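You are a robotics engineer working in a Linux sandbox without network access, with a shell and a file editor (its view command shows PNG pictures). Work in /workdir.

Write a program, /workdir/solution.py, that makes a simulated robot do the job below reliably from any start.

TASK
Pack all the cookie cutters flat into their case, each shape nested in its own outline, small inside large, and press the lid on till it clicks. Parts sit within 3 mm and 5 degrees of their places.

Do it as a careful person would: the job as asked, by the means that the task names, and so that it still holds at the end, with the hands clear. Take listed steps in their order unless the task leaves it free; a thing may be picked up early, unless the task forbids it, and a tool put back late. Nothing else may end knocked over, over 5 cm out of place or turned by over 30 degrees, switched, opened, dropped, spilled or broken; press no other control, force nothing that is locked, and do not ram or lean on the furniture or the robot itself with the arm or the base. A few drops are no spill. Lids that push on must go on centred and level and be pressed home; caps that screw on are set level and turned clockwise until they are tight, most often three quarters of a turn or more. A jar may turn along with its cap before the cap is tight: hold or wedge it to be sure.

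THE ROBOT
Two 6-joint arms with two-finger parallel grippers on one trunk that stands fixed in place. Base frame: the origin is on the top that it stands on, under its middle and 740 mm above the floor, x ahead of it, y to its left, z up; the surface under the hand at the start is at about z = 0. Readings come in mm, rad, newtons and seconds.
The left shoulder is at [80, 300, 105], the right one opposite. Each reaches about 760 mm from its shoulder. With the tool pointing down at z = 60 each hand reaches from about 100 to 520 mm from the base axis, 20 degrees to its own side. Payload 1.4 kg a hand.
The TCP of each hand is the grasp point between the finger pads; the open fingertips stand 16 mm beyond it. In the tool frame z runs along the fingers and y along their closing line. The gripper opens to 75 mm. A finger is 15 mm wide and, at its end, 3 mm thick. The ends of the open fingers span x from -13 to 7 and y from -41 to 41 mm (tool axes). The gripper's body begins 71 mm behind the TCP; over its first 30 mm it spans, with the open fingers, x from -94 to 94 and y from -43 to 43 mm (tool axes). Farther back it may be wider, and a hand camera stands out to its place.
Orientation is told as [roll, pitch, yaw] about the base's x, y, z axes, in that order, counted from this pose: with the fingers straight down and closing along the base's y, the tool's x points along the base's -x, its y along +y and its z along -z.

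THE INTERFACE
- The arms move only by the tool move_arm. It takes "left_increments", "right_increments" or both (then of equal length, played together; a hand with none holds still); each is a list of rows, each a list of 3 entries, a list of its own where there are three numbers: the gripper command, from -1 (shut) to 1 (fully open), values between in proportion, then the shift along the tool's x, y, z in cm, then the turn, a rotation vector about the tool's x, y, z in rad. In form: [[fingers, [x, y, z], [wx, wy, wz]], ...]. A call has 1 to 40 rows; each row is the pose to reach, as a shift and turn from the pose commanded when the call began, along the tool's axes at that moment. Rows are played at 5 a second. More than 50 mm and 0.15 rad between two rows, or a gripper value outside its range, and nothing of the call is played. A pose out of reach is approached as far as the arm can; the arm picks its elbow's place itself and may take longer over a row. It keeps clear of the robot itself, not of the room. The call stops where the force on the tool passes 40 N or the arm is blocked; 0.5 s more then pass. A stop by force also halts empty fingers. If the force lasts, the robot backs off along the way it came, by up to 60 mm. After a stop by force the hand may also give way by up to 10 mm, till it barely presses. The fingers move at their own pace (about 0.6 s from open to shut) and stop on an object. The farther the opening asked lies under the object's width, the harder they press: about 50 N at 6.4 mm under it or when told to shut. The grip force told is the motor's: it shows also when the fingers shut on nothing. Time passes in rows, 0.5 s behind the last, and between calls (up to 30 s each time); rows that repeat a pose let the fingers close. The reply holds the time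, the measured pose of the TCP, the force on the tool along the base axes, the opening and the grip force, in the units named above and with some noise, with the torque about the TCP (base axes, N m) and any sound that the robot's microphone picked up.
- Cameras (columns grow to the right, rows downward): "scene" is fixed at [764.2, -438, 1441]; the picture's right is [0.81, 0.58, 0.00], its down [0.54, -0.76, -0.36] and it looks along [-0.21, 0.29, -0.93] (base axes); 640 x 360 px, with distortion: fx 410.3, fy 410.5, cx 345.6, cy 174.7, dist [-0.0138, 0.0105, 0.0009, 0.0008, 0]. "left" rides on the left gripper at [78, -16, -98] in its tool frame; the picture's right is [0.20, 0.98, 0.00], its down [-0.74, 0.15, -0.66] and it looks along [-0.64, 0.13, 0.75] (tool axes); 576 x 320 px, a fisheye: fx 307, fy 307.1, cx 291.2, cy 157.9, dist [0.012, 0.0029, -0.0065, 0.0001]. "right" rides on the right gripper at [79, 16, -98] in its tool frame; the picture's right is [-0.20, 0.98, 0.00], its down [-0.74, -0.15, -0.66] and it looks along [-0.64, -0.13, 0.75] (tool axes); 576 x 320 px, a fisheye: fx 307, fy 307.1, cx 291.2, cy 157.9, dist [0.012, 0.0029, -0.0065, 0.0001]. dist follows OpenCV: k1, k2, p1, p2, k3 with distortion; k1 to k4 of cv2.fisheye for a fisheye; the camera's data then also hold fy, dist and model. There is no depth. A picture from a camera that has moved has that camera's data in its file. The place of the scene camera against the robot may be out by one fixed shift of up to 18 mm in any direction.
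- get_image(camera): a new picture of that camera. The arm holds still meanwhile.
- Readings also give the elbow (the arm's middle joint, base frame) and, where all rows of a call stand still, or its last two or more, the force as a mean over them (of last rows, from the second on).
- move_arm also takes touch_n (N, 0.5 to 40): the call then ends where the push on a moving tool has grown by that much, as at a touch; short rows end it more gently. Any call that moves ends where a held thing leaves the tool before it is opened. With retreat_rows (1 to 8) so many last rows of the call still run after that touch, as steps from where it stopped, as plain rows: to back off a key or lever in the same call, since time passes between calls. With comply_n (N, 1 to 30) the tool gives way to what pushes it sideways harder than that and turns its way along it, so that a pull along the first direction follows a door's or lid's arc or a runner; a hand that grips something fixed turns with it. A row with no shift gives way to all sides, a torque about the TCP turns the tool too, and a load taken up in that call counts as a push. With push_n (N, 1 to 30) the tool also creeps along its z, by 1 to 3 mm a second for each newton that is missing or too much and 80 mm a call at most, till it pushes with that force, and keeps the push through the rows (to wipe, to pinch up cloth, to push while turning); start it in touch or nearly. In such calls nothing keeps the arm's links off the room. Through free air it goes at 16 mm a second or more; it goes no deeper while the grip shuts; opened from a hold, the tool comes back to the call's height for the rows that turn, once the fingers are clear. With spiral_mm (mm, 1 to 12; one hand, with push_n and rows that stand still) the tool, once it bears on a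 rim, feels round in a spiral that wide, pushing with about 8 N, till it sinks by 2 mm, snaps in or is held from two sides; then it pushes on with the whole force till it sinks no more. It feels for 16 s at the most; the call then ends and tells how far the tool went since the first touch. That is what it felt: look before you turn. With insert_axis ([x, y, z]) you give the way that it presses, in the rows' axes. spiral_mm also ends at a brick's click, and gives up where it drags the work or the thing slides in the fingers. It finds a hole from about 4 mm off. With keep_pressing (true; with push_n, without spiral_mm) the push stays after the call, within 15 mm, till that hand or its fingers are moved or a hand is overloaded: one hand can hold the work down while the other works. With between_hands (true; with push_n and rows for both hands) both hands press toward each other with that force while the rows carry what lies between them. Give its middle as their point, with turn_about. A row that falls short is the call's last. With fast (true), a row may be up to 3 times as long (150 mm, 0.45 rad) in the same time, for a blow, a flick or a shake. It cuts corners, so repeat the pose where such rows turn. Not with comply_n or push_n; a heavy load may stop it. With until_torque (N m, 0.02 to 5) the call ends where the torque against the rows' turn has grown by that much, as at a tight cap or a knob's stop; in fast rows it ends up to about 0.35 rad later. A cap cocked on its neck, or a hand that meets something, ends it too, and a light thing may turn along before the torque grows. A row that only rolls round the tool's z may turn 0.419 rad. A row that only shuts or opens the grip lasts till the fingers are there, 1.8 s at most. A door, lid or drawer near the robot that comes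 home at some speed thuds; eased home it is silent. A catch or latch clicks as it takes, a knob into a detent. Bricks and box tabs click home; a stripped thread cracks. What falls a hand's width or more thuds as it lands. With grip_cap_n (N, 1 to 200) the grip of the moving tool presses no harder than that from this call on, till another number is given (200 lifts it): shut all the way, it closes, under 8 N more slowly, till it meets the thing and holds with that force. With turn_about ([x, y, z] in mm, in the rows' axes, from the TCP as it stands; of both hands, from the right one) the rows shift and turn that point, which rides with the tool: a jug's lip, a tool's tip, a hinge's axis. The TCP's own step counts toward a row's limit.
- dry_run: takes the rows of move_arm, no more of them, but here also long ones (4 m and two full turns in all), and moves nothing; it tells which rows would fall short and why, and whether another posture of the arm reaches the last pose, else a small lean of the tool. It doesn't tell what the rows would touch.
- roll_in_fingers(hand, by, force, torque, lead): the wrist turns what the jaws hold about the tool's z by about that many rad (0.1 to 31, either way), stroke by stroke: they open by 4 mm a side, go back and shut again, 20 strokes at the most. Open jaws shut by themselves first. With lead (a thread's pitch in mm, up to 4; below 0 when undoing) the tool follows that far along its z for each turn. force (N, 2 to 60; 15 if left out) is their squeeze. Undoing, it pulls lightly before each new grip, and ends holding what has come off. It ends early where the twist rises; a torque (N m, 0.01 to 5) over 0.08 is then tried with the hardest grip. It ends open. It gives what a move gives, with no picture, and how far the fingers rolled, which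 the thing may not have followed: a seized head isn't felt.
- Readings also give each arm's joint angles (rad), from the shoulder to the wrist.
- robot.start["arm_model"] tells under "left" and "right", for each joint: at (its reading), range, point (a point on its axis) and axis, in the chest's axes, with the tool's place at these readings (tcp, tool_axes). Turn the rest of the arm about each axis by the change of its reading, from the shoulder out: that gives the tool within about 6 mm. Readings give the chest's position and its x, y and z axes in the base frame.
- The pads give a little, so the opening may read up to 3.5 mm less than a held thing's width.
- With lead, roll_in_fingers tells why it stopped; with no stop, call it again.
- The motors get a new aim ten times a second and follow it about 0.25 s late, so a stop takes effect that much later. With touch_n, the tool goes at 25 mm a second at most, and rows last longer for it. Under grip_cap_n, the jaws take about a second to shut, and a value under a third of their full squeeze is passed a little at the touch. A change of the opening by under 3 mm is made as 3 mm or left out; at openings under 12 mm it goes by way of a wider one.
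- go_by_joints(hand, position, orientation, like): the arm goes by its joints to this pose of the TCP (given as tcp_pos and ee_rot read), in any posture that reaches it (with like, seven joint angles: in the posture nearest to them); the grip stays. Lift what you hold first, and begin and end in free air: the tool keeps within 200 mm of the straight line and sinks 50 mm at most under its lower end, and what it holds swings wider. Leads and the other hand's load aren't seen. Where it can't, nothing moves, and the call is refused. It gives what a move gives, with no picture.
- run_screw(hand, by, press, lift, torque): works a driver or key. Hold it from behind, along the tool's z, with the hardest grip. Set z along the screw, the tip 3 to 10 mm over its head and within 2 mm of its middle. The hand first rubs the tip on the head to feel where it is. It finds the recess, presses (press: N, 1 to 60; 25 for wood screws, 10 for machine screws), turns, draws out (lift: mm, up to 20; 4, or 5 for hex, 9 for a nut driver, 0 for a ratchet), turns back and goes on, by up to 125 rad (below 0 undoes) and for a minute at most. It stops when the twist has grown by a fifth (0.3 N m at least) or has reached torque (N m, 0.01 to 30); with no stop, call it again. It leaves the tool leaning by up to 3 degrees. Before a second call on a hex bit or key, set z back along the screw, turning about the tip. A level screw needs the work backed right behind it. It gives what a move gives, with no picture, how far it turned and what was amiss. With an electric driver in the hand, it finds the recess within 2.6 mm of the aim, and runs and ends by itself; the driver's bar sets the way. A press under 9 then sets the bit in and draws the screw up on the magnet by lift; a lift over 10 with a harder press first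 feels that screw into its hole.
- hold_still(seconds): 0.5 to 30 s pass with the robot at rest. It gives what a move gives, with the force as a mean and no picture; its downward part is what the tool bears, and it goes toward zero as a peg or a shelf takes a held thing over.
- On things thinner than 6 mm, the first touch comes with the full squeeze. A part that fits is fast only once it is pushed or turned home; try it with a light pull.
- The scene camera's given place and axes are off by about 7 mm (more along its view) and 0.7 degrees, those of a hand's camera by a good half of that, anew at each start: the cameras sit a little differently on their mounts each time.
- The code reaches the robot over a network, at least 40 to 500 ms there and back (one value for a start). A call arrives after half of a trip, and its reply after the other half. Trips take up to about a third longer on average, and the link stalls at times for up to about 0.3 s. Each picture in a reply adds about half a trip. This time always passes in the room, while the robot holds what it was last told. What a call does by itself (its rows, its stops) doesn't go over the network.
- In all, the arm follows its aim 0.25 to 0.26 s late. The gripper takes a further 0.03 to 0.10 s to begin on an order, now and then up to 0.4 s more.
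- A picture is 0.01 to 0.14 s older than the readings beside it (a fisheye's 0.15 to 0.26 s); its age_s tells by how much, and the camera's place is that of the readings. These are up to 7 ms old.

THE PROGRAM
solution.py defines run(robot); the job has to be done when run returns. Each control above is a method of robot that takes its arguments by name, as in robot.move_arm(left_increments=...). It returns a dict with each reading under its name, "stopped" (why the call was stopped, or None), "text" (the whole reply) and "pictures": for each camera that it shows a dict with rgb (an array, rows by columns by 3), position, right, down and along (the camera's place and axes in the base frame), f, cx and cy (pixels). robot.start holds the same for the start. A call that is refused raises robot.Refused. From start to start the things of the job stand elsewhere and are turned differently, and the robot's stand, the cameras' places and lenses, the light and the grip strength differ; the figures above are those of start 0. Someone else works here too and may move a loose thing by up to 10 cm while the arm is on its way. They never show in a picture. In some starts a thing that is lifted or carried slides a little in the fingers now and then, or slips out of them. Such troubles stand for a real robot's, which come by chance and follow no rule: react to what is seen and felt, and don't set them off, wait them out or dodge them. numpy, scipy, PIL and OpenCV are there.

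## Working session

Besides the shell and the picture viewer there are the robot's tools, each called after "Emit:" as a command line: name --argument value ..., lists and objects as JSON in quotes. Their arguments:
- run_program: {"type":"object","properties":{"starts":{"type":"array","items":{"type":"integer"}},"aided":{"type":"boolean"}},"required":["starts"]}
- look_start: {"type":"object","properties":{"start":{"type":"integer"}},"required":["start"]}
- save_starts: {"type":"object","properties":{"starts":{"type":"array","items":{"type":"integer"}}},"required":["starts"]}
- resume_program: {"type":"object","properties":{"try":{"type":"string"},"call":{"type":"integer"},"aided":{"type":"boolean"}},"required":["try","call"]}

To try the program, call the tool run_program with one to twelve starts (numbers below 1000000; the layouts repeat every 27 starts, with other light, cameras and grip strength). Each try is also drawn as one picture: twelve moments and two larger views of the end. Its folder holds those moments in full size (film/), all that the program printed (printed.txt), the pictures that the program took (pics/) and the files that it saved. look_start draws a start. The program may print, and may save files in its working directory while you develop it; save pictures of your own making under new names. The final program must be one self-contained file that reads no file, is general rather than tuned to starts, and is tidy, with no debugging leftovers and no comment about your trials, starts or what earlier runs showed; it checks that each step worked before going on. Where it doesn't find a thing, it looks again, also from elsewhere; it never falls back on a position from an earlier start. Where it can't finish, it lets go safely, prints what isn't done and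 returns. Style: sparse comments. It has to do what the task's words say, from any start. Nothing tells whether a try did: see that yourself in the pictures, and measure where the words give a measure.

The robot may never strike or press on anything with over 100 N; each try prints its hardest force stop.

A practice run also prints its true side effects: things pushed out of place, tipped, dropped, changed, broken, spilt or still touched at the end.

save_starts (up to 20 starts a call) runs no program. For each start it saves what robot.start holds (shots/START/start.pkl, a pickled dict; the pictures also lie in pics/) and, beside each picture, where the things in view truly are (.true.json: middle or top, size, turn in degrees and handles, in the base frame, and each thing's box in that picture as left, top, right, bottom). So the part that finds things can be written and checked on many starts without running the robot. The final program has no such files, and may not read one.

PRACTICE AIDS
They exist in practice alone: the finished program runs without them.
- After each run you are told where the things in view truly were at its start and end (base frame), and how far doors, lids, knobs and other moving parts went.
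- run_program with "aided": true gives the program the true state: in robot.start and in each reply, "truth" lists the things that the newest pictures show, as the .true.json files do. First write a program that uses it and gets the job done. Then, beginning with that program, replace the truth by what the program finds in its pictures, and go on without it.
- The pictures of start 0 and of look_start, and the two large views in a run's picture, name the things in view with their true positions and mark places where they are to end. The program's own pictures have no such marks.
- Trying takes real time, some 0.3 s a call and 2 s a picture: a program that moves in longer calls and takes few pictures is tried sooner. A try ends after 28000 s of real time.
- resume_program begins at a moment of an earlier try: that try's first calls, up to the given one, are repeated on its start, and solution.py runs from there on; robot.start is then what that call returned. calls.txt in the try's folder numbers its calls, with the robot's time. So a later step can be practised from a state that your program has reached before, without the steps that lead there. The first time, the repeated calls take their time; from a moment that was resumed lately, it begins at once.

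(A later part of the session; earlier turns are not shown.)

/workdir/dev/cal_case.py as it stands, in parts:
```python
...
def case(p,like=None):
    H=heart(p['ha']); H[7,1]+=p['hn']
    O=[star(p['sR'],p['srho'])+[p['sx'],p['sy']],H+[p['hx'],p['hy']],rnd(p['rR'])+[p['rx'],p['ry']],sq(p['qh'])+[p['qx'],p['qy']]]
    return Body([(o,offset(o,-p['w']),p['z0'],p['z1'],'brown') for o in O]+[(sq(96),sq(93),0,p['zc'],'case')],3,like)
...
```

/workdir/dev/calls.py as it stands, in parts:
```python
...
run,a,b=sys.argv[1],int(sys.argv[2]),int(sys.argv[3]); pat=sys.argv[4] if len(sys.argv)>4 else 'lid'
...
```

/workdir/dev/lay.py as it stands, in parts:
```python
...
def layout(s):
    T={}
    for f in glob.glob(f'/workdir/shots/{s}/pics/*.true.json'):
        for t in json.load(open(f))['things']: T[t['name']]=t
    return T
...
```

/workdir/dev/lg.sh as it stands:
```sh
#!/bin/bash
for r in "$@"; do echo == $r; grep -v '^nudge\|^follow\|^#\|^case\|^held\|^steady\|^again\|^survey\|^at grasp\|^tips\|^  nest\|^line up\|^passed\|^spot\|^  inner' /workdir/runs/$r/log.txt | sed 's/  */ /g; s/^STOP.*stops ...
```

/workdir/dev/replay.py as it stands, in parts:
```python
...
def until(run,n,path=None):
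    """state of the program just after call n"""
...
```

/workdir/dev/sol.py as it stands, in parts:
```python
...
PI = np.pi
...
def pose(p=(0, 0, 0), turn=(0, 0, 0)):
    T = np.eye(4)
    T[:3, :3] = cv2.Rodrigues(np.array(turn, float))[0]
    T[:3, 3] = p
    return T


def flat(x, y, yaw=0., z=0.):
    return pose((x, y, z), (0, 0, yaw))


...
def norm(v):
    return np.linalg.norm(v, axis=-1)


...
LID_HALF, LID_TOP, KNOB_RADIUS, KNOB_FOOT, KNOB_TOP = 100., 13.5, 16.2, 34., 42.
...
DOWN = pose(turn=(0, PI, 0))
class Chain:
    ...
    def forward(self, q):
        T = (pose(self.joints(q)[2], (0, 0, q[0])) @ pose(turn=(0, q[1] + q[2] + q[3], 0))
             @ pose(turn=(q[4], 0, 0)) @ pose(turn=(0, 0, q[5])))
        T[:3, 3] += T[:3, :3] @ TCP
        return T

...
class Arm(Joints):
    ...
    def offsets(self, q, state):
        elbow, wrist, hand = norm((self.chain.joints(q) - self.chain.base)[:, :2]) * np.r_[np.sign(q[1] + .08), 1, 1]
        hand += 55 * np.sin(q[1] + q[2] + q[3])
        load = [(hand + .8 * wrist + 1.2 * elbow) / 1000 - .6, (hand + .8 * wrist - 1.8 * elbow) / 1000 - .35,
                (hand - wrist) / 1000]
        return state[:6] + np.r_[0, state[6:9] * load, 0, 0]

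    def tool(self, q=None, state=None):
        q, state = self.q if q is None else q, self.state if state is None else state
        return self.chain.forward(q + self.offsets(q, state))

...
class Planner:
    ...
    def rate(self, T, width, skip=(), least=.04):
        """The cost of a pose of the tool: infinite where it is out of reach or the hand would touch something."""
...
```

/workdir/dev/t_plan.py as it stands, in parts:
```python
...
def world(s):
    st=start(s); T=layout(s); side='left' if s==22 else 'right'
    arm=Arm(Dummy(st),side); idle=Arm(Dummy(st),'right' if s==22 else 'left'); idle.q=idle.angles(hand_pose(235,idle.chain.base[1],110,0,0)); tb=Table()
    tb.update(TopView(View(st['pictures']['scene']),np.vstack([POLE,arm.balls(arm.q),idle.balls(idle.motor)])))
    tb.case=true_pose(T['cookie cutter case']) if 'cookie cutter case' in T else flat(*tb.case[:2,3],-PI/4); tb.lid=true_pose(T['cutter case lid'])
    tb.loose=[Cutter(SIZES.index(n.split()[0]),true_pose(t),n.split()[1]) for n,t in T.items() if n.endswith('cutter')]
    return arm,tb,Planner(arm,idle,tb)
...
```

```bash
cd /workdir && W=200 dev/lg.sh 018_start0 018_start14 | head -120; grep 'at grasp' runs/018_start0/log.txt
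```

```text
== 018_start0
lid 0.94 220 [ 7.6 4.5 -4.5 2.1 7.2 4. ]
pick lid [ 826. -106.4 -0.5] cost -0.12 q [ 207.2 1264.7 820.9 -153.1 85.6 1566.4]
lid 0.83 91 [ -2.8 -2.4 0.1 16.3 -24.8 3.5]
lid 0.82 102 [-0.1 1. -0.7 0.8 -5.1 3.3]
take lid 8.00 0.00
TROUBLE the fingers missed the lid
lid 0.94 218 [ 8.2 2.4 1. -7.6 3.8 2.9]
pick lid [ 826.8 -101.1 0. ] cost 0.87 q [ 291.7 1292.1 774.2 -141.1 -24.6 -1596.9]
lid 0.85 88 [ 1.3 -0.5 1.5 0.1 -11.1 3.7]
lid 0.82 80 [-1.2 -1.9 0.8 -2. 5.8 -4.6]
take lid 8.00 0.00
TROUBLE the fingers missed the lid
lid 0.95 221 [ 3. -1.2 -2.2 -5.6 6.6 -7.2]
pick lid [ 831.1 -101.2 -0.2] cost 4.78 q [ 289.1 1323.4 710.2 -109.8 -24.1 -1599.3]
lid 0.88 68 [ 1.4 1.9 0.8 1.7 -10.6 10.2]
lid 0.71 85 [-0. -2.7 1.4 1.1 7.2 -1.8]
TROUBLE the fingers did not get down beside the lid
lid 0.94 206 [ 0. -1. -5.1 -5.8 6.1 -11.8]
TROUBLE the lid is out of reach
lid 0.95 216 [-1.5 1.9 1.2 -1.3 1.8 6.3]
TROUBLE the lid is out of reach
Traceback (most recent call last):
 File "solution.py", line 1668, in persist
 return step()
 File "solution.py", line 2050, in close
 self.fetch_lid()
 ~~~~~~~~~~~~~~^^
 File "solution.py", line 1985, in fetch_lid
 raise Trouble('the lid is out of reach')
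<run_path>.Trouble: the lid is out of reach

During handling of the above exception, another exception occurred:

Traceback (most recent call last):
 File "solution.py", line 2095, in run
 try: dev_main(Spy(robot))
 ~~~~~~~~^^^^^^^^^^^^
 File "solution.py", line 2104, in dev_main
 P.prepare(); P.table.loose=[c for c in P.table.loose]; P.persist(P.close,5)
 ~~~~~~~~~^^^^^^^^^^^
 File "solution.py", line 1672, in persist
 raise Trouble(trouble)
<run_path>.Trouble: the lid is out of reach
== 018_start14
lid 0.96 197 [12. -3.8 -7.6 -0.6 6. 4.9]
pick lid [ 694.4 -233.4 -0.5] cost 3.42 q [104.3 985.7 887.6 500.2 -5.2 -44.3]
lid 0.96 142 [-1.3 1.8 3.1 -3.2 -8.6 -1.1]
lid 0.82 155 [ 0.2 0.6 -0.3 -0.7 -3.2 2.9]
take lid 32.40 31.10
aside [ 603.6 -412.9] 0
put down [-1.9 0.9 0.1 4.5 4. -4. ]
lid 0.94 223 [-2.4 -1.9 -2.7 5.8 11.4 -0.7]
pick lid [ 604.1 -416.4 -0.2] cost 2.29 q [-210.3 866.2 980.4 806.6 0.2 -36.2]
lid 1.00 157 [ 0.6 0. 1.3 -7.9 1.4 -0.5]
lid 0.90 133 [-0. 0.8 -0.1 -2.7 1.2 -0.3]
take lid 32.40 31.10
aside [ 603.6 -412.9] 0
put down [-2.5 1.9 0.2 6.6 3. -1.4]
lid 0.94 222 [ 0.3 -0.8 -0.2 0.9 -2.9 0.1]
pick lid [ 601.6 -414.5 -0.1] cost 2.29 q [-207.6 850.6 1006.4 792.6 1.4 -36.3]
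lid 0.99 159 [-0.2 0.3 0.5 -3.5 1.1 -2.7]
lid 0.90 133 [ 0.3 0.5 -0.3 -1.2 1.7 0.7]
take lid 32.40 31.10
aside [ 603.6 -412.9] 0
put down [-2.7 3.2 0.4 5.8 2.4 -1.4]
lid 0.94 223 [-0. -0.8 0. -0. -3.8 -0.9]
pick lid [ 600.1 -414.3 -0. ] cost 2.29 q [-207.7 842.3 1020.5 785.3 1.6 -36.4]
lid 1.00 156 [-0.1 0.2 0.3 -3.1 1.5 -1.8]
lid 0.90 131 [-0.1 0.2 -0.3 -0.6 1.4 1. ]
take lid 32.40 31.10
aside [ 603.6 -412.9] 0
put down [-1.8 0.9 -0. 5.8 1.1 -1.7]
lid 0.94 220 [ 0.1 -0.5 -0.4 2. -2.1 -0.2]
pick lid [ 602.6 -414.4 -0.1] cost 2.29 q [-207. 856.2 996.9 794.9 1.9 -36.8]
lid 0.66 97 [-27.6 -16. 9.9 0.8 3.5 49.6]
lid 0.94 138 [-11.5 -25. -3.4 0.3 -1. 4.6]
take lid 32.40 31.10
aside [ 603.6 -412.9] 0
put down [-2. 1.7 0.6 7.2 2.8 -0.6]
lid 0.91 202 [ 5.2 -3.2 -3.1 -5.4 -1.3 1.2]
pick lid [ 607.7 -412.3 -0.6] cost 2.29 q [-201.8 884.1 957.7 809.6 3. -36.8]
lid 1.00 170 [-4.4 3.7 3.6 -4.4 -3.1 3. ]
lid 0.94 158 [ 0.2 0.6 0.1 -1.1 -1.4 1. ]
take lid 32.40 31.10
aside [ 603.6 -412.9] 0
put down [-2.2 2.9 0.7 4. 5.9 1.8]
lid 0.91 201 [ 4.8 -3.6 -2.9 -2.4 -1.9 -2.5]
pick lid [ 606.9 -412.3 -1. ] cost 2.29 q [-201.9 874.9 972.2 802.3 3.7 -37. ]
lid 1.00 171 [-4.8 3.3 3.2 -2.2 -2.9 0.6]
lid 0.96 159 [-0.1 0.4 -0. -2. -1.3 0.2]
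take lid 32.40 31.10
aside [ 603.6 -412.9] 0
put down [-1.9 3.3 0.5 4.3 4.9 3.7]
lid 0.92 205 [ 4.9 -3.6 -2.2 -3.6 -4. -1.6]
pick lid [ 606.8 -411.7 -0.9] cost 2.29 q [-201.6 869.8 979.9 797.5 4.3 -35.3]
lid 1.00 171 [-5.1 3.2 2.8 -2. -2.3 0.9]
lid 0.91 157 [ 0. 0.1 -0.4 -1.4 0.1 1.6]
take lid 32.40 31.10
TROUBLE the lid could not be brought near
TROUBLE there is no free spot for the lid
TROUBLE there is no free spot for the lid
TROUBLE there is no free spot for the lid
TROUBLE there is no free spot for the lid
Traceback (most recent call last):
 File "solution.py", line 1668, in persist
 return step()
 File "solution.py", line 2050, in close
 self.fetch_lid()
 ~~~~~~~~~~~~~~^^
 File "solution.py", line 1974, in fetch_lid
 self.set_aside(lambda place: any(tilt_of(g.open @ DOWN) < .2 for g in self.plan.knob_grips(place)[:1]))
 ~~~~~~~~~~~~~~^^^^^^^^^^^^^^^^^^^^^^^^^^^^^^^^^^^^^^^^^^^^^^^^^^^^^^^^^^^^^^^^^^^^^^^^^^^^^^^^^^^^^^^^^
 File "solution.py", line 1635, in set_aside
 raise Trouble(f'there is no free spot for the {thing}')
<run_path>.Trouble: there is no free spot for the lid

During handling of the above exception, another exception occurred:

Traceback (most recent call last):
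at grasp [ 0.4  0.4  3.9 -4.6 -7.4  1.3]
at grasp [-2.7  0.5  0.4 12.   5.3 -9.3]
at grasp [  1.2   0.1  -1.9  -5.9 -17.8   1.2]
at grasp [ -1.3   0.2   1.9 -13.6 -34.6  -0. ]
at grasp [ -6.2   1.1   7.1  -6.9 -15.4  -5.3]
at grasp [ -5.5   3.    1.3 -14.7 -36.   99.8]
```

View /workdir/runs/018_start0/film.png

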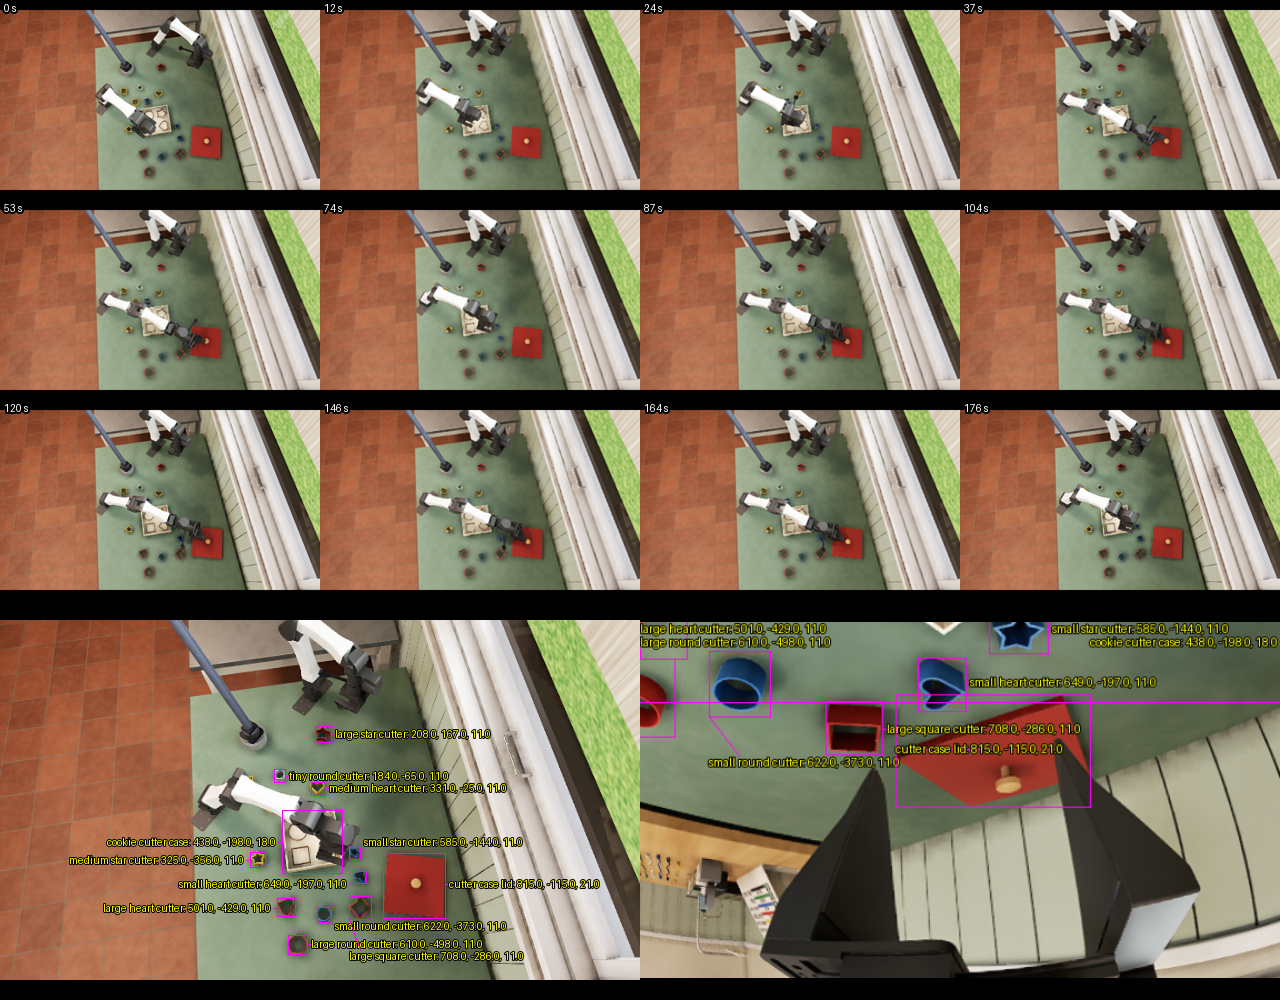

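```bash
cd /workdir && sed -n 1,200p runs/018_start0/log.txt | grep -n '' | sed -n 18,75p | cut -c1-190; ls runs/018_start0/pics | head -40; cat dev/calls.py
```

```text
18:case 0.86 408 [ 2.  -0.6 -0.4  5.3 -6.  -4.5]
19:#18 scene
20:survey 0 0 0 0 1 1 1 1 2 2 2 2 3 2 [-1.8 14.5]
21:follow [ 0.2 -7.7  5.7  2.6  1.   3.3] [ 1  1 -1 -1 -1 -1]
22:#21 right
23:tips True [ 3.1 -0.8 -2.5]
24:lid 0.94 220 [ 7.6  4.5 -4.5  2.1  7.2  4. ]
25:pick lid [ 826.  -106.4   -0.5] cost -0.12 q [ 207.2 1264.7  820.9 -153.1   85.6 1566.4]
26:follow [-0.3 -6.6 -1.3  0.2 -1.7 -7.7] [ 1  1 -1 -1  1  1]
27:#24 right
28:lid 0.83 91 [ -2.8  -2.4   0.1  16.3 -24.8   3.5]
29:follow [-0.3 -7.5  6.9  2.1  2.8 -2.8] [-1  1  1 -1 -1  1]
30:#26 right
31:lid 0.82 102 [-0.1  1.  -0.7  0.8 -5.1  3.3]
32:nudge [ 0.   0.   0.   7.8 -6.3  0. ] [ 1.5  0.1 -0.3 -0.5 -3.8 -0.1] [ 0.  0.  0. 10. 13.  0.]
33:nudge [ 0.   0.   0.   8.7 -2.5  0. ] [ 0.7 -0.4 -0.2  2.  -3.2 -0. ] [ 0.   0.   0.  15.  16.7  0. ]
34:follow [  0.7 -11.5  16.4 -13.5  -0.1  -2. ] [ 0  1 -1  1  0  1]
35:at grasp [ 0.4  0.4  3.9 -4.6 -7.4  1.3]
36:nudge [ 0.   0.   0.  14.1  3.6  0. ] [ -1.7 -11.8  22.6   7.6   0.1  -0.9] [ 0.  0.  0. 20. 13.  0.]
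37:nudge [ 0.   0.   0.   0.   7.2 18.1] [ 0.2 -4.4  9.  -5.   9.7 15.5] [ 0.  0.  0.  0. 18. 15.]
38:nudge [ 0.   0.   0.   0.  -2.6  0. ] [ 0.   0.2 -1.   0.9 -3.2 -0.5] [ 0.   0.   0.   0.  15.7  0. ]
39:at grasp [-2.7  0.5  0.4 12.   5.3 -9.3]
40:take lid 8.00 0.00
41:follow [-1.5 16.2  2.  -0.1 -1.6  1.3] [ 0 -1  1 -1  0  0]
42:TROUBLE the fingers missed the lid
43:follow [  0.   14.4  -3.1 -11.8  -2.1  -0.2] [ 0 -1  0  1  0  0]
44:#39 scene
45:survey 0 0 0 0 1 1 1 1 2 2 2 2 3 2 [-1.8 14.5]
46:follow [-0.2  8.1 -9.2  3.4  3.3  1.9] [ 1 -1 -1  1 -1 -1]
47:#42 right
48:lid 0.94 218 [ 8.2  2.4  1.  -7.6  3.8  2.9]
49:pick lid [ 826.8 -101.1    0. ] cost 0.87 q [  291.7  1292.1   774.2  -141.1   -24.6 -1596.9]
50:follow [ -1.1   4.7 -27.2  16.   -0.3  -0.1] [ 1  1 -1 -1 -1 -1]
51:#45 right
52:lid 0.85 88 [  1.3  -0.5   1.5   0.1 -11.1   3.7]
53:follow [ 0.4 -7.4  7.3  6.1  3.4  1.1] [ 0  1  1 -1 -1  0]
54:#47 right
55:lid 0.82 80 [-1.2 -1.9  0.8 -2.   5.8 -4.6]
56:follow [  0.5  43.9 -63.1   0.6  -0.2  -1.6] [ 0  1 -1  1  0  0]
57:at grasp [  1.2   0.1  -1.9  -5.9 -17.8   1.2]
58:nudge [ 0.   0.   0.  -6.   3.5  0. ] [ -0.2 -34.8  82.2 -61.8   0.2   1. ] [ 0.   0.   0.  11.  14.3  0. ]
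59:nudge [  0.    0.    0.    0.    0.  -14.3] [  0.9 -15.6  35.4 -29.9   0.5  -3.8] [ 0.  0.  0.  0.  0. 15.]
60:nudge [0.  0.  0.  4.3 1.8 0. ] [  0.3 -21.3  37.6 -11.9   1.9   0.1] [ 0.   0.   0.  25.  19.3  0. ]
61:nudge [0.  0.  0.  4.7 0.  0. ] [  0.1 -18.6  33.4 -12.9  -0.4  -0.2] [ 0.  0.  0. 30.  0.  0.]
62:at grasp [ -1.3   0.2   1.9 -13.6 -34.6  -0. ]
63:take lid 8.00 0.00
64:follow [  1.8  23.7 -22.9  13.1   1.3   0.9] [ 0 -1  1 -1  0  0]
65:TROUBLE the fingers missed the lid
66:follow [ 0.   8.8 -1.1 -1.7 -0.2 -0.3] [ 0 -1  0  1  0  0]
67:#61 scene
68:survey 0 0 0 0 1 1 1 1 2 2 2 2 3 2 [-1.8 14.5]
69:follow [  4.7  13.4 -24.4  11.   -0.6  -2. ] [-1 -1 -1  1  1  1]
70:#64 right
71:lid 0.95 221 [ 3.  -1.2 -2.2 -5.6  6.6 -7.2]
72:pick lid [ 831.1 -101.2   -0.2] cost 4.78 q [  289.1  1323.4   710.2  -109.8   -24.1 -1599.3]
73:follow [  0.1 -11.2  34.5 -13.2   2.6   2.4] [ 1  1  1 -1 -1 -1]
74:#67 right
75:lid 0.88 68 [  1.4   1.9   0.8   1.7 -10.6  10.2]
000_left.json
000_left.png
000_right.json
000_right.png
000_scene.json
000_scene.png
006_scene.json
006_scene.png
012_right.json
012_right.png
016_right.json
016_right.png
021_right.json
021_right.png
022_scene.json
022_scene.png
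026_right.json
026_right.png
030_right.json
030_right.png
032_right.json
032_right.png
049_scene.json
049_scene.png
053_right.json
053_right.png
057_right.json
057_right.png
059_right.json
059_right.png
079_scene.json
079_scene.png
082_right.json
082_right.png
086_right.json
086_right.png
089_right.json
089_right.png
105_scene.json
105_scene.png
from replay import *
import sys,re
run,a,b=sys.argv[1],int(sys.argv[2]),int(sys.argv[3]); pat=sys.argv[4] if len(sys.argv)>4 else 'lid'
R=Replay(run)
for n in range(a,min(b,len(R.L))+1):
    e=R.L[n-1]; r=e.get('r',{}); side='left' if any(k.startswith('left') for k in e['kw']) or e['kw'].get('hand')=='left' else 'right'
    tr=[(t['name'][-4:],t['centre'],t['yaw'],t.get('tilt')) for t in r.get('truth',[]) if re.search(pat,t['name'])]
    if e['call'] in('get_image','dry_run'): print(n,e['call'],e['kw'].get('camera','')); continue
    extra=[l for l in r['text'].split('\n') if not re.match(r'(time_s|left_|right_|chest|\w+ joints allow)',l) and l.strip()]
    print(n,r[side+'_tcp_pos'],r[side+'_ee_rot'],'F',r[side+'_force'],r[side+'_finger_gap'],re.sub(r"[\[\]()',]|\.0\b",'',str(tr)),*extra)
```

```bash
cd /workdir && python3 - <<'E'
import cv2,numpy as np
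p='runs/018_start0/pics/'
im=[cv2.imread(p+n+'_right.png') for n in ('030','032','057','059')]
cv2.imwrite('/tmp/a.png',np.vstack([np.hstack(im[:2]),np.hstack(im[2:])]))
E
cd dev; python3 calls.py 018_start0 24 38 | cut -c1-250
```

```text
24 get_image right
25 [778.7, -125.8, 31.3] [1.213, -0.025, -1.447] F [-1.2, -0.2, 2.2] 32.0  lid 805 -118 21 120 0
26 get_image right
27 [778.3, -124.1, 31.5] [1.215, -0.024, -1.442] F [2.1, 0.0, 0.1] 32.0  lid 805 -118 21 120 0
28 [777.9, -123.1, 31.5] [1.213, -0.023, -1.438] F [1.0, 0.4, 1.1] 32.0  lid 805 -118 21 120 0
29 [794.2, -120.1, 33.7] [1.229, -0.021, -1.438] F [-12.5, -3.1, 1.5] 32.0  lid 805 -118 21 120 0
30 [796.7, -118.6, 26.6] [1.225, -0.021, -1.438] F [-12.6, -3.1, 2.3] 32.0  lid 805 -118 21 120 0
31 [794.3, -120.4, 22.8] [1.206, -0.023, -1.44] F [-5.0, -1.8, 0.5] 32.0  lid 805 -118 21 120 0
32 [795.0, -121.8, 23.4] [1.206, -0.011, -1.454] F [-3.9, -0.9, 1.4] 32.0  lid 805 -118 21 120 0
33 [794.9, -121.3, 23.5] [1.208, -0.011, -1.45] F [-4.1, -1.6, -0.3] 32.0  lid 805 -118 21 120 0
34 [796.7, -121.0, 29.6] [1.23, -0.005, -1.45] F [-4.7, -0.9, 0.1] 0.0  lid 813 -116 21 120 0
35 [796.2, -120.8, 28.0] [1.222, -0.007, -1.45] F [-3.8, -0.9, 0.0] 32.0  lid 813 -116 21 120 0
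36 [785.7, -122.0, 21.2] [1.211, -0.007, -1.449] F [11.6, 1.7, -2.1] 32.0  lid 812 -116 21 120 0
37 [775.7, -123.4, 21.5] [1.204, -0.007, -1.448] F [10.5, 1.3, -2.2] 32.0  lid 812 -116 21 120 0
38 [777.3, -124.6, 50.8] [1.225, -0.005, -1.448] F [4.1, 1.2, -2.5] 32.0  lid 812 -116 21 120 0
```

View /tmp/a.png

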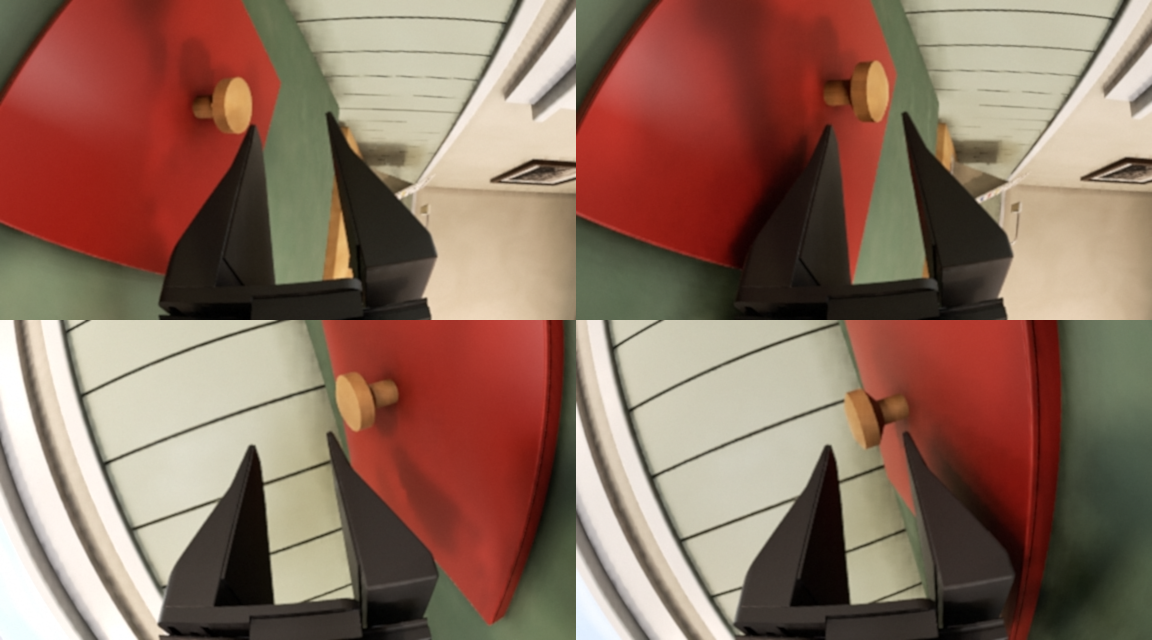

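```bash
cd /workdir && sed -n 28,40p runs/018_start0/calls.txt | cut -c1-200; cat > solution.py <<'E'
import numpy as np, cv2
def run(robot):
    ims=[]
    def snap(tag):
        r=robot.get_image(camera='right'); p=r['pictures']['right']
        ims.append(cv2.resize(np.asarray(p['rgb'])[40:200,180:400,::-1],None,fx=2,fy=2,interpolation=cv2.INTER_CUBIC))
        t=[(t['centre'],t['yaw'],t.get('tilt')) for t in r.get('truth',[]) if 'lid' in t['name']]
        print(tag,t)
    snap('start')
    for g in (24,18,13,8,0):
        r=robot.move_arm(right_increments=[[g/37.5-1,[0,0,0],[0,0,0]]]*2,grip_cap_n=12)
        print(r['right_tcp_pos'],r['right_finger_gap'],r['right_grasp_force'],end=' ')
        snap(g)
    cv2.imwrite('probe.png',np.vstack([np.hstack(ims[:3]),np.hstack(ims[3:])]))
E
```

```text
28 42.1 s move_arm
29 47.6 s move_arm
30 50.8 s move_arm
31 52.1 s move_arm
32 53.3 s move_arm
33 54.6 s move_arm
34 56.8 s move_arm
35 58.1 s move_arm
36 63.5 s move_arm
37 66.6 s move_arm
38 68.2 s move_arm
39 68.3 s get_image
40 69.3 s dry_run
```

Emit:
resume_program --try "018_start0" --call 33 --aided true

```text
start 0: the program ran to its end; ended at 63 s after 11 calls; force stops 0; side effects: none; picture: runs/019_start0/film.png
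truly, at the start (base frame, mm): large star cutter middle [208.0, 167.0, 11.0], turned 174.0 degrees; medium star cutter middle [325.0, -356.0, 11.0], turned -27.0 degrees; small star cutter middle [585.0, -144.0, 11.0], turned -52.0 degrees; large heart cutter middle [501.0, -429.0, 11.0], turned -73.0 degrees; medium heart cutter middle [331.0, -25.0, 11.0], turned 37.0 degrees; small heart cutter middle [649.0, -197.0, 11.0], turned -175.0 degrees; large round cutter middle [610.0, -498.0, 11.0], turned -43.0 degrees; medium round cutter middle [231.0, -176.0, 11.0], turned -63.0 degrees; small round cutter middle [622.0, -373.0, 11.0], turned -83.0 degrees; tiny round cutter middle [184.0, -65.0, 11.0], turned -57.0 degrees; large square cutter middle [708.0, -286.0, 11.0], turned -104.0 degrees; medium square cutter middle [106.0, -161.0, 11.0], turned -46.0 degrees; small square cutter middle [299.0, -119.0, 11.0], turned 46.0 degrees; cutter case lid middle [805.0, -118.0, 21.0], turned 120.0 degrees; cookie cutter case middle [438.0, -198.0, 18.0], turned -45.0 degrees
truly, at the end (base frame, mm): large star cutter middle [208.0, 167.0, 11.0], turned 174.0 degrees; medium star cutter middle [325.0, -356.0, 11.0], turned -27.0 degrees; small star cutter middle [585.0, -144.0, 11.0], turned -52.0 degrees; large heart cutter middle [501.0, -429.0, 11.0], turned -73.0 degrees; medium heart cutter middle [331.0, -25.0, 11.0], turned 37.0 degrees; small heart cutter middle [649.0, -197.0, 11.0], turned -175.0 degrees; large round cutter middle [610.0, -498.0, 11.0], turned -43.0 degrees; medium round cutter middle [231.0, -176.0, 11.0], turned -63.0 degrees; small round cutter middle [622.0, -373.0, 11.0], turned -83.0 degrees; tiny round cutter middle [184.0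, -65.0, 11.0], turned -57.0 degrees; large square cutter middle [708.0, -286.0, 11.0], turned -104.0 degrees; medium square cutter middle [106.0, -161.0, 11.0], turned -46.0 degrees; small square cutter middle [299.0, -119.0, 11.0], turned 46.0 degrees; cutter case lid middle [813.0, -116.0, 21.0], turned 120.0 degrees; cookie cutter case middle [438.0, -198.0, 18.0], turned -45.0 degrees
start [([805.0, -118.0, 21.0], 120.0, 0)]
[794.6, -121.9, 23.6] 23.0 0.1 24 [([805.0, -118.0, 21.0], 120.0, 0)]
[795.1, -121.3, 25.0] 17.0 0.0 18 [([805.0, -118.0, 21.0], 120.0, 0)]
[795.7, -121.2, 26.7] 11.5 1.1 13 [([809.0, -117.0, 21.0], 120.0, 0)]
[795.6, -120.9, 27.4] 6.8 0.2 8 [([811.0, -116.0, 21.0], 120.0, 0)]
[796.2, -121.3, 27.9] 0.0 2.1 0 [([813.0, -116.0, 21.0], 120.0, 0)]
```

View /workdir/runs/019_start0/probe.png

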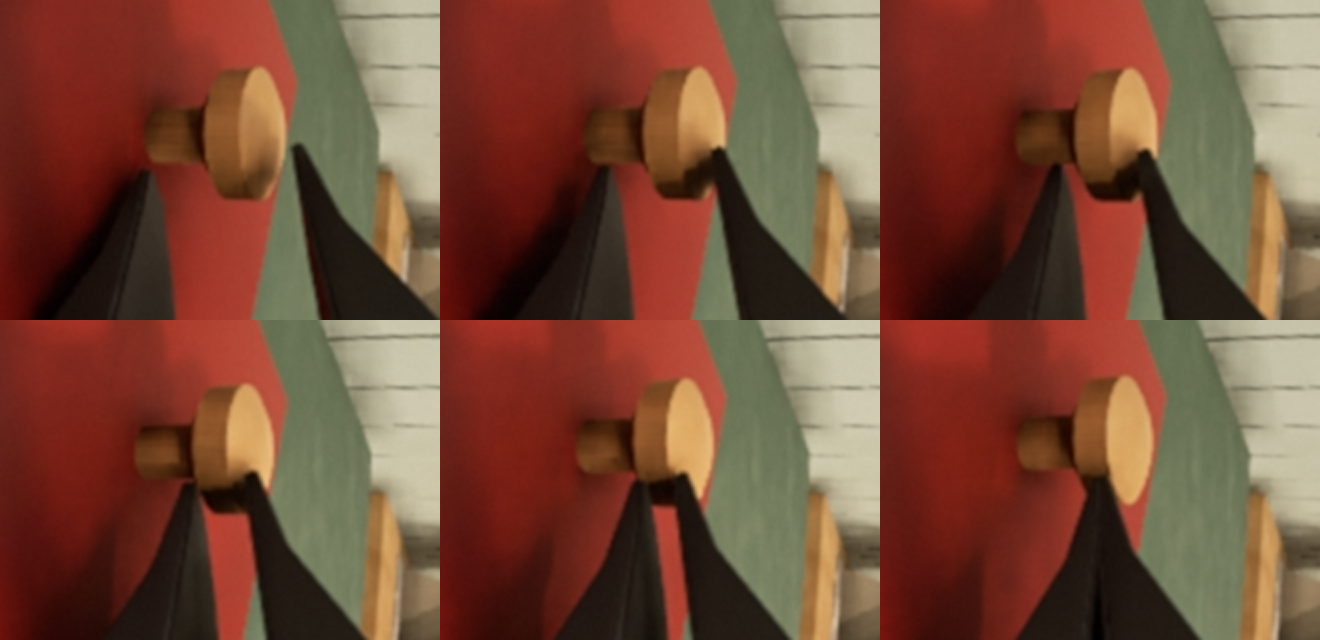

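```bash
cd /workdir/dev && cat t29.py | head -40; sed -n 1,30p t_plan.py; cat lay.py | head -20
```

```text
from t_plan import *
for s in range(27):
    arm,tb,P=world(s); tb.loose=[]; t=time.time(); home=arm.chain.base[:2]
    for sh in POCKETS: tb.nests[sh]=[Cutter(0,tb.seat(sh),sh)]
    o=[s,int(P.polar(tb.lid[:2,3])[1])]
    for step in range(4):
        G=P.knob_grips(tb.lid)
        if G: o.append(f'grip {tilt_of(G[0].open@DOWN):.2f}'); break
        G=P.knob_pinches(tb.lid); Q=P
        if not G:
            Q=Planner(P.idle,arm,tb); arm.q=arm.angles(hand_pose(235,-300,100,0,0)); G=Q.knob_pinches(tb.lid); o.append('other')
        L=[(g,Q.lane(tb.lid,g,home)) for g in G[:2]]; L=[l for l in L if l[1]]
        if not L: o.append(f'NONE {len(G)}'); break
        g,l=L[0]; tb.lid=levelled(l[-1]@g.shut); o.append(f'pinch {len(G)}/{len(L)} {tilt_of(g.open@DOWN):.2f} -> {tb.lid[:2,3].round()} r{P.polar(tb.lid[:2,3])[1]:.0f}')
    print(*o,f'{time.time()-t:.0f}s',flush=True)
from lay import *
import sys,time
def world(s):
    st=start(s); T=layout(s); side='left' if s==22 else 'right'
    arm=Arm(Dummy(st),side); idle=Arm(Dummy(st),'right' if s==22 else 'left'); idle.q=idle.angles(hand_pose(235,idle.chain.base[1],110,0,0)); tb=Table()
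    tb.update(TopView(View(st['pictures']['scene']),np.vstack([POLE,arm.balls(arm.q),idle.balls(idle.motor)])))
    tb.case=true_pose(T['cookie cutter case']) if 'cookie cutter case' in T else flat(*tb.case[:2,3],-PI/4); tb.lid=true_pose(T['cutter case lid'])
    tb.loose=[Cutter(SIZES.index(n.split()[0]),true_pose(t),n.split()[1]) for n,t in T.items() if n.endswith('cutter')]
    return arm,tb,Planner(arm,idle,tb)
if __name__=='__main__':
  for s in [int(a) for a in sys.argv[1:]] or range(27):
    arm,tb,P=world(s); o=[]; t0=time.time()
    home=arm.angles(P.viewpoints(np.r_[tb.case[:2,3],10])[0])
    for c in sorted(tb.loose,key=lambda c:-c.level):
        pk=P.picks(c,c.place); az,r=P.polar(c.place[:2,3]); vp=P.viewpoints(np.r_[c.place[:2,3],11])
        if not vp: o.append(f'NOVIEW {c} r{r:.0f}')
        if not pk:
            pk=P.pinches(c); o.append(f'{"pinch" if pk else "NONE"} {c} r{r:.0f} '+' '.join(f'{tilt_of(g[0].open@DOWN):.2f}' for g in (pk,) if g))
        if pk and not any(next(P.routes(home,arm.angles(c.place@inv(g.open))),None) for g in pk[:5]): o.append(f'NOROUTE {c} r{r:.0f}')
        tb.loose.remove(c); tb.nests[c.shape].append(Cutter(c.level,tb.seat(c.shape),c.shape))
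    print(s,f'{time.time()-t0:.0f}s','; '.join(o).replace(' cutter',''),flush=True)
from tv import *
import json,glob
def layout(s):
    T={}
    for f in glob.glob(f'/workdir/shots/{s}/pics/*.true.json'):
        for t in json.load(open(f))['things']: T[t['name']]=t
    return T
def start(s): return pickle.load(open(f'/workdir/shots/{s}/start.pkl','rb'))
if __name__=='__main__':
  st=start(0); c=Chain(st,'right'); print(c.low,c.high); c=Chain(st,'left'); print(c.low,c.high)
  for s in range(27):
    T=layout(s); o=[]
    sg=-1 if s==22 else 1
    for n,t in T.items():
        p=np.array(t['centre'][:2]); r=norm(p-[60,-300*sg]); l=norm(p-[60,300*sg])
        if 'lid' in n or 'case' in n: o.insert(0,f"{n[-4:]} {p} {t['yaw']:.0f} r{r:.0f}")
        elif n.endswith('cutter') and (r>650 or r<170): o.append(f"{n[:-7]} {p} r{r:.0f} l{l:.0f}")
    print(s,len([n for n in T if n.endswith('cutter')]),[n for n in T if 'cutter' not in n],'; '.join(o))
```

```bash
cd /workdir/dev && cat > t30.py <<'E'
from t_plan import *
print([ (s,int(norm(np.array(layout(s)['cutter case lid']['centre'][:2])-[60,300 if s==22 else -300]))) for s in range(27)])
arm,tb,P=world(0); tb.loose=[]; base=arm.chain.base[:2]; print(base)
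tb.top.overhang*=0
for yaw in (0,PI/4):
  for roll in (-1.05,-.8,-.65,-.5,-.3,0,.3,.5,.65,.8,1.05):
    best=(0,0,0)
    for tilt in np.arange(.7,1.4,.03):
      for turn in (-.15,0,.15):
        lo,hi=600,800
        def ok(r):
            tb.lid=flat(*base+[r,0],yaw)
            T=flat(*base+[r,0],turn)@pose((0,0,KNOB_FOOT+4),(0,-tilt,0))@DOWN@flat(0,0,roll)@pose((1,0,-16))
            return P.rate(T,48,['knob'],.04)<np.inf
        r=max([r for r in range(660,790,3) if ok(r)],default=0)
        if r>best[0]: best=(r,round(tilt,2),turn)
    print(round(yaw,2),roll,best,flush=True)
E
python3 t30.py
```

```text
[(0, 766), (1, 537), (2, 683), (3, 768), (4, 685), (5, 693), (6, 816), (7, 727), (8, 665), (9, 735), (10, 731), (11, 732), (12, 751), (13, 650), (14, 628), (15, 211), (16, 722), (17, 699), (18, 676), (19, 675), (20, 659), (21, 670), (22, 603), (23, 696), (24, 224), (25, 705), (26, 758)]
[  59.9 -300. ]
0 -1.05 (726, np.float64(0.97), 0.15)
0 -0.8 (747, np.float64(1.12), 0.15)
0 -0.65 (738, np.float64(1.09), 0.15)
0 -0.5 (729, np.float64(1.06), 0)
0 -0.3 (720, np.float64(1.03), 0)
0 0 (720, np.float64(1.03), 0)
0 0.3 (732, np.float64(1.09), -0.15)
0 0.5 (747, np.float64(1.15), -0.15)
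0 0.65 (759, np.float64(1.21), -0.15)
0 0.8 (753, np.float64(1.15), -0.15)
0 1.05 (726, np.float64(0.97), -0.15)
0.79 -1.05 (726, np.float64(0.97), 0.15)
0.79 -0.8 (747, np.float64(1.12), 0.15)
0.79 -0.65 (738, np.float64(1.09), 0.15)
0.79 -0.5 (729, np.float64(1.06), 0)
0.79 -0.3 (720, np.float64(1.03), 0.15)
0.79 0 (717, np.float64(1.03), -0.15)
0.79 0.3 (732, np.float64(1.09), -0.15)
0.79 0.5 (747, np.float64(1.15), -0.15)
0.79 0.65 (759, np.float64(1.21), -0.15)
0.79 0.8 (753, np.float64(1.15), -0.15)
0.79 1.05 (726, np.float64(0.97), -0.15)
```

```bash
cd /workdir && cat > solution.py <<'E'
import numpy as np, cv2
def run(robot):
    ims=[]
    def snap(tag):
        r=robot.get_image(camera='right'); p=r['pictures']['right']
        ims.append(cv2.resize(np.asarray(p['rgb'])[40:200,180:400,::-1],None,fx=2,fy=2,interpolation=cv2.INTER_CUBIC))
        t=[(t['centre'],t['yaw'],t.get('tilt')) for t in r.get('truth',[]) if 'lid' in t['name']]
        print(tag,t)
    def mv(g,d,n=3,**k):
        r=robot.move_arm(right_increments=[[g/37.5-1,[x*min(i+1,n)/n for x in d],[0,0,0]] for i in range(n+1)],**k)
        print(r['right_tcp_pos'],r['right_ee_rot'],r['right_finger_gap'],r['right_grasp_force'],r['right_force'],r['stopped'],end=' '); snap(g)
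    mv(26,[0,.4,1.0])
    mv(26,[0,.15,.4])
    mv(16,[0,0,0],grip_cap_n=12)
    mv(0,[0,0,0])
    mv(0,[0,-.7,-2.0])
    mv(0,[0,-1.1,-3.0])
    cv2.imwrite('probe.png',np.vstack([np.hstack(ims[:3]),np.hstack(ims[3:])]))
E
python3 - <<'E'
import numpy as np
from scipy.spatial.transform import Rotation as R
M=R.from_euler('xyz',[1.208,-.011,-1.45]).as_matrix()@np.diag([-1,1,-1]); print(M.round(2))
E
```

```text
[[-0.12  0.35  0.93]
 [ 0.99  0.05  0.11]
 [-0.01  0.93 -0.35]]
```

Emit:
resume_program --try "018_start0" --call 33 --aided true

```text
start 0: the program ran to its end; ended at 65 s after 12 calls; force stops 0; side effects: cc heart small is still touched; picture: runs/020_start0/film.png
truly, at the start (base frame, mm): large star cutter middle [208.0, 167.0, 11.0], turned 174.0 degrees; medium star cutter middle [325.0, -356.0, 11.0], turned -27.0 degrees; small star cutter middle [585.0, -144.0, 11.0], turned -52.0 degrees; large heart cutter middle [501.0, -429.0, 11.0], turned -73.0 degrees; medium heart cutter middle [331.0, -25.0, 11.0], turned 37.0 degrees; small heart cutter middle [649.0, -197.0, 11.0], turned -175.0 degrees; large round cutter middle [610.0, -498.0, 11.0], turned -43.0 degrees; medium round cutter middle [231.0, -176.0, 11.0], turned -63.0 degrees; small round cutter middle [622.0, -373.0, 11.0], turned -83.0 degrees; tiny round cutter middle [184.0, -65.0, 11.0], turned -57.0 degrees; large square cutter middle [708.0, -286.0, 11.0], turned -104.0 degrees; medium square cutter middle [106.0, -161.0, 11.0], turned -46.0 degrees; small square cutter middle [299.0, -119.0, 11.0], turned 46.0 degrees; cutter case lid middle [805.0, -118.0, 21.0], turned 120.0 degrees; cookie cutter case middle [438.0, -198.0, 18.0], turned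 -45.0 degrees
truly, at the end (base frame, mm): large star cutter middle [208.0, 167.0, 11.0], turned 174.0 degrees; medium star cutter middle [325.0, -356.0, 11.0], turned -27.0 degrees; small star cutter middle [585.0, -144.0, 11.0], turned -52.0 degrees; large heart cutter middle [501.0, -429.0, 11.0], turned -73.0 degrees; medium heart cutter middle [331.0, -25.0, 11.0], turned 37.0 degrees; small heart cutter middle [632.0, -199.0, 11.0], turned 178.0 degrees; large round cutter middle [610.0, -498.0, 11.0], turned -43.0 degrees; small round cutter middle [622.0, -373.0, 11.0], turned -83.0 degrees; tiny round cutter middle [184.0, -65.0, 11.0], turned -57.0 degrees; large square cutter middle [708.0, -286.0, 11.0], turned -104.0 degrees; medium square cutter middle [106.0, -161.0, 11.0], turned -46.0 degrees; small square cutter middle [299.0, -119.0, 11.0], turned 46.0 degrees; cutter case lid middle [822.0, -117.0, 21.0], turned 121.0 degrees; cookie cutter case middle [438.0, -198.0, 18.0], turned -45.0 degrees
[806.7, -119.4, 51.3] [1.263, -0.005, -1.451] 26.0 0.2 [-1.7, -0.7, 2.6] None 26 [([824.0, -116.0, 21.0], 122.0, 0)]
[805.2, -119.8, 42.6] [1.243, -0.007, -1.451] 26.0 0.0 [-1.5, 0.0, 2.0] None 26 [([824.0, -116.0, 21.0], 122.0, 0)]
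[804.3, -120.1, 36.1] [1.229, -0.005, -1.451] 17.0 0.1 [-2.6, -0.4, 1.7] None 16 [([829.0, -115.0, 21.0], 122.0, 0)]
[802.1, -119.9, 16.6] [1.201, -0.007, -1.449] 0.0 5.2 [0.0, 0.2, -1.4] None 0 [([834.0, -115.0, 21.0], 122.0, 0)]
[783.6, -122.9, 29.1] [1.234, -0.002, -1.449] 0.0 6.0 [-1.1, -0.2, -0.6] None 0 [([826.0, -116.0, 21.0], 121.0, 0)]
[749.5, -128.2, 5.0] [1.178, -0.005, -1.447] 0.0 5.8 [7.9, 1.4, -2.2] None 0 [([822.0, -117.0, 21.0], 121.0, 0)]
```

```bash
cd /workdir/dev && cat > t31.py <<'E'
from replay import *
np.set_printoptions(precision=1,suppress=True,linewidth=200)
for run,ns in (('018_start0',(18,21,24,26,33)),('018_start14',(21,24,26))):
  for n in ns:
    m,W,views=until(run,n)
    a=W.arm
    print(n,'case',W.table.case[:2,3],'lid',None if W.table.lid is None else W.table.lid[:3,3],'q',a.q*1000,'off',a.offsets(a.q,a.state)*1000,'tool',a.tool()[:3,3],'read',a.chain.forward(a.q)[:3,3],a.reply['right_tcp_pos'])
E
python3 t31.py 2>&1 | grep -v '^Trying'
```

```text
18 case [ 451.2 -192.5] lid [ 820.2 -114.5    0. ] q [ 193.1  510.7 1318.7 1381.6   27.5 1221.9] off [  0.9  -5.2 -15.6 -39.4 -29.    0.9] tool [ 427.5 -185.3   96.6] read [ 415.4 -192.9   91. ] [415.8, -193.8, 91.0]
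21 case [ 451.2 -192.5] lid [ 826.  -106.4   -0.5] q [ 201.1  647.1  872.7 1180.    12.1  -30.4] off [ -0.3  -0.9 -11.6 -51.4 -28.9  22. ] tool [ 546.8 -198.4  159.7] read [ 534.4 -206.7  152.1] [534.1, -205.5, 152.1]
24 case [ 451.2 -192.5] lid [ 822.4 -109.4   -0.2] q [10206.8 -8799.2 -9180.3  9880.9 10083.9 -8441.3] off [  2.4 -24.8   9.4 -51.2 -28.9   8.7] tool [ 107.5 -433.1   82.2] read [ 113.9 -430.8   79.6] [780.3, -116.2, 68.6]
26 case [ 451.2 -192.5] lid [ 821.5 -108.5   -0.4] q [ 197.8 1242.6  865.6 -179.9   75.4 1572.8] off [  2.7 -10.5   1.5 -45.1 -29.1   7.3] tool [ 779.7 -116.6   49.1] read [ 778.1 -124.    31.3] [778.7, -125.8, 31.3]
33 case [ 451.2 -192.5] lid [ 821.5 -108.5   -0.4] q [ 197.8 1389.   594.2  -47.8   75.3 1587.9] off [  2.7 -10.1   1.1 -45.1 -29.1   7.3] tool [ 796.3 -113.3   41.4] read [ 794.4 -120.7   23.6] [794.9, -121.3, 23.5]
21 case [ 376.2 -125.8] lid [ 694.4 -233.4   -0.5] q [  54.3  716.7  885.  1056.4  -22.7  -47.1] off [  0.3 -16.6  14.3 -30.5   5.2  44.3] tool [ 576.2 -269.   129.2] read [ 572.1 -270.4  123.3] [572.2, -271.8, 123.4]
24 case [ 376.2 -125.8] lid [ 691.  -233.8    0.6] q [   102.5  -9077.5  -9106.2  10519.9   9996.7 -10044.7] off [ -0.1 -34.2  30.7 -30.8   3.6  38.2] tool [ 166.6 -218.5   35.3] read [ 158.5 -221.1   36.1] [682.2, -235.8, 64.9]
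26 case [ 376.2 -125.8] lid [ 690.7 -233.5    0.2] q [102.5 955.6 930.2 475.  -10.2 -43.7] off [ -0.3 -13.6  13.8 -25.3   3.6  36.9] tool [ 684.6 -235.2   43.2] read [ 681.8 -236.3   36.8] [681.8, -235.9, 36.8]
```

```bash
cd /workdir && grep -l -i 'drag' runs/*/log.txt; grep -n -A32 'def drag' runs/015_start14/solution.py | cut -c1-170 | head -60; grep -i 'drag\|^lid' runs/014_start0/log.txt | head -30
```

```text
runs/014_start0/log.txt
runs/014_start8/log.txt
runs/015_start14/log.txt
runs/015_start41/log.txt
runs/016_start3/log.txt
1232:    def drags(self, place):
1233-        """Strokes of the shut fingers on the lid's top that bring it nearer, the best first."""
1234-        base, (swing, reach), found = self.arm.chain.base[:2], self.polar(place[:2, 3]), []
1235-        spot = min(apply(place, np.c_[Lid.outline * .72, Lid.outline[:, 0] * 0])[:, :2], key=lambda xy: norm(xy - base))
1236-        inner = morph(self.table.top.top, cv2.MORPH_ERODE, 40)
1237-        for turn, goal in itertools.product(np.arange(-6, 7) * .07, (reach - 60, min(reach - 60, 595))):
1238-            shifts = np.linspace(0, 1, 7)[:, None] * (base + goal * unit_at(swing + turn) - place[:2, 3])
1239-            swept = (apply(place, np.c_[Lid.outline, Lid.outline[:, 0] * 0])[:, :2] + shifts[1:, None]).reshape(-1, 2)
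1240-            room = self.table.room(np.c_[swept, swept[:, 0] * 0], ['lid', 'table']).min()
1241-            if room > 5 and inner[cell(swept[-32:] - self.table.shift())].all():
1242-                found.append((60 / room + 3 * abs(turn) + goal / 50, spot + shifts))
1243-        strokes = []
1244-        for cost, line in sorted(found, key=lambda f: f[0])[:6]:
1245-            for tilt, roll in itertools.product(np.arange(.3, 1.3, .1), (-1.5, -1.1, 1.1, 1.5)):
1246-                poses = [flat(*xy, self.polar(xy)[0], LID_TOP + 3) @ pose(turn=(0, -tilt, 0)) @ DOWN
1247-                         @ flat(0, 0, roll, -16) for xy in line]
1248-                worst = max(self.rate(T, 0, ['lid']) for T in poses[:1])
1249-                worst += max(self.rate(T, 0, ['lid']) for T in poses[1:]) if worst < np.inf else 0
1250-                strokes.append((cost + worst + 3 * tilt, poses))
1251-        return [poses for cost, poses in sorted(strokes, key=lambda s: s[0]) if cost < np.inf]
1252-
1253-
1254-# ---------------------------------------------------------------- seeing and handling
1255-
1256-ROUGH = (8, 8, 6, 4, 3, 2, 2)
1257-
1258-
1259-class Worker:
1260-    """One arm at work, with what it knows of the table. The other arm stays folded."""
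1261-
1262-    def __init__(self, robot):
1263-        self.robot, self.table = robot, Table()
1264-        self.arm, self.idle = Arm(robot, 'left'), Arm(robot, 'right')
lid 0.97 219 [ 7.7  4.  -4.1  2.4  6.6 -1.4]
drag [715.7 -84.5  26.4] [606.1  41.7  26.4] [  396.1  1114.3   875.9   313.7    89.8 -1473.7]
dragged [615.7  11.3  15.1] [ 37.7  18.2  18.5  86.  -82.8  14.9]
lid 0.92 170 [ 60.6 -39.9  -1.7   1.   -5.6  -4.6]
```

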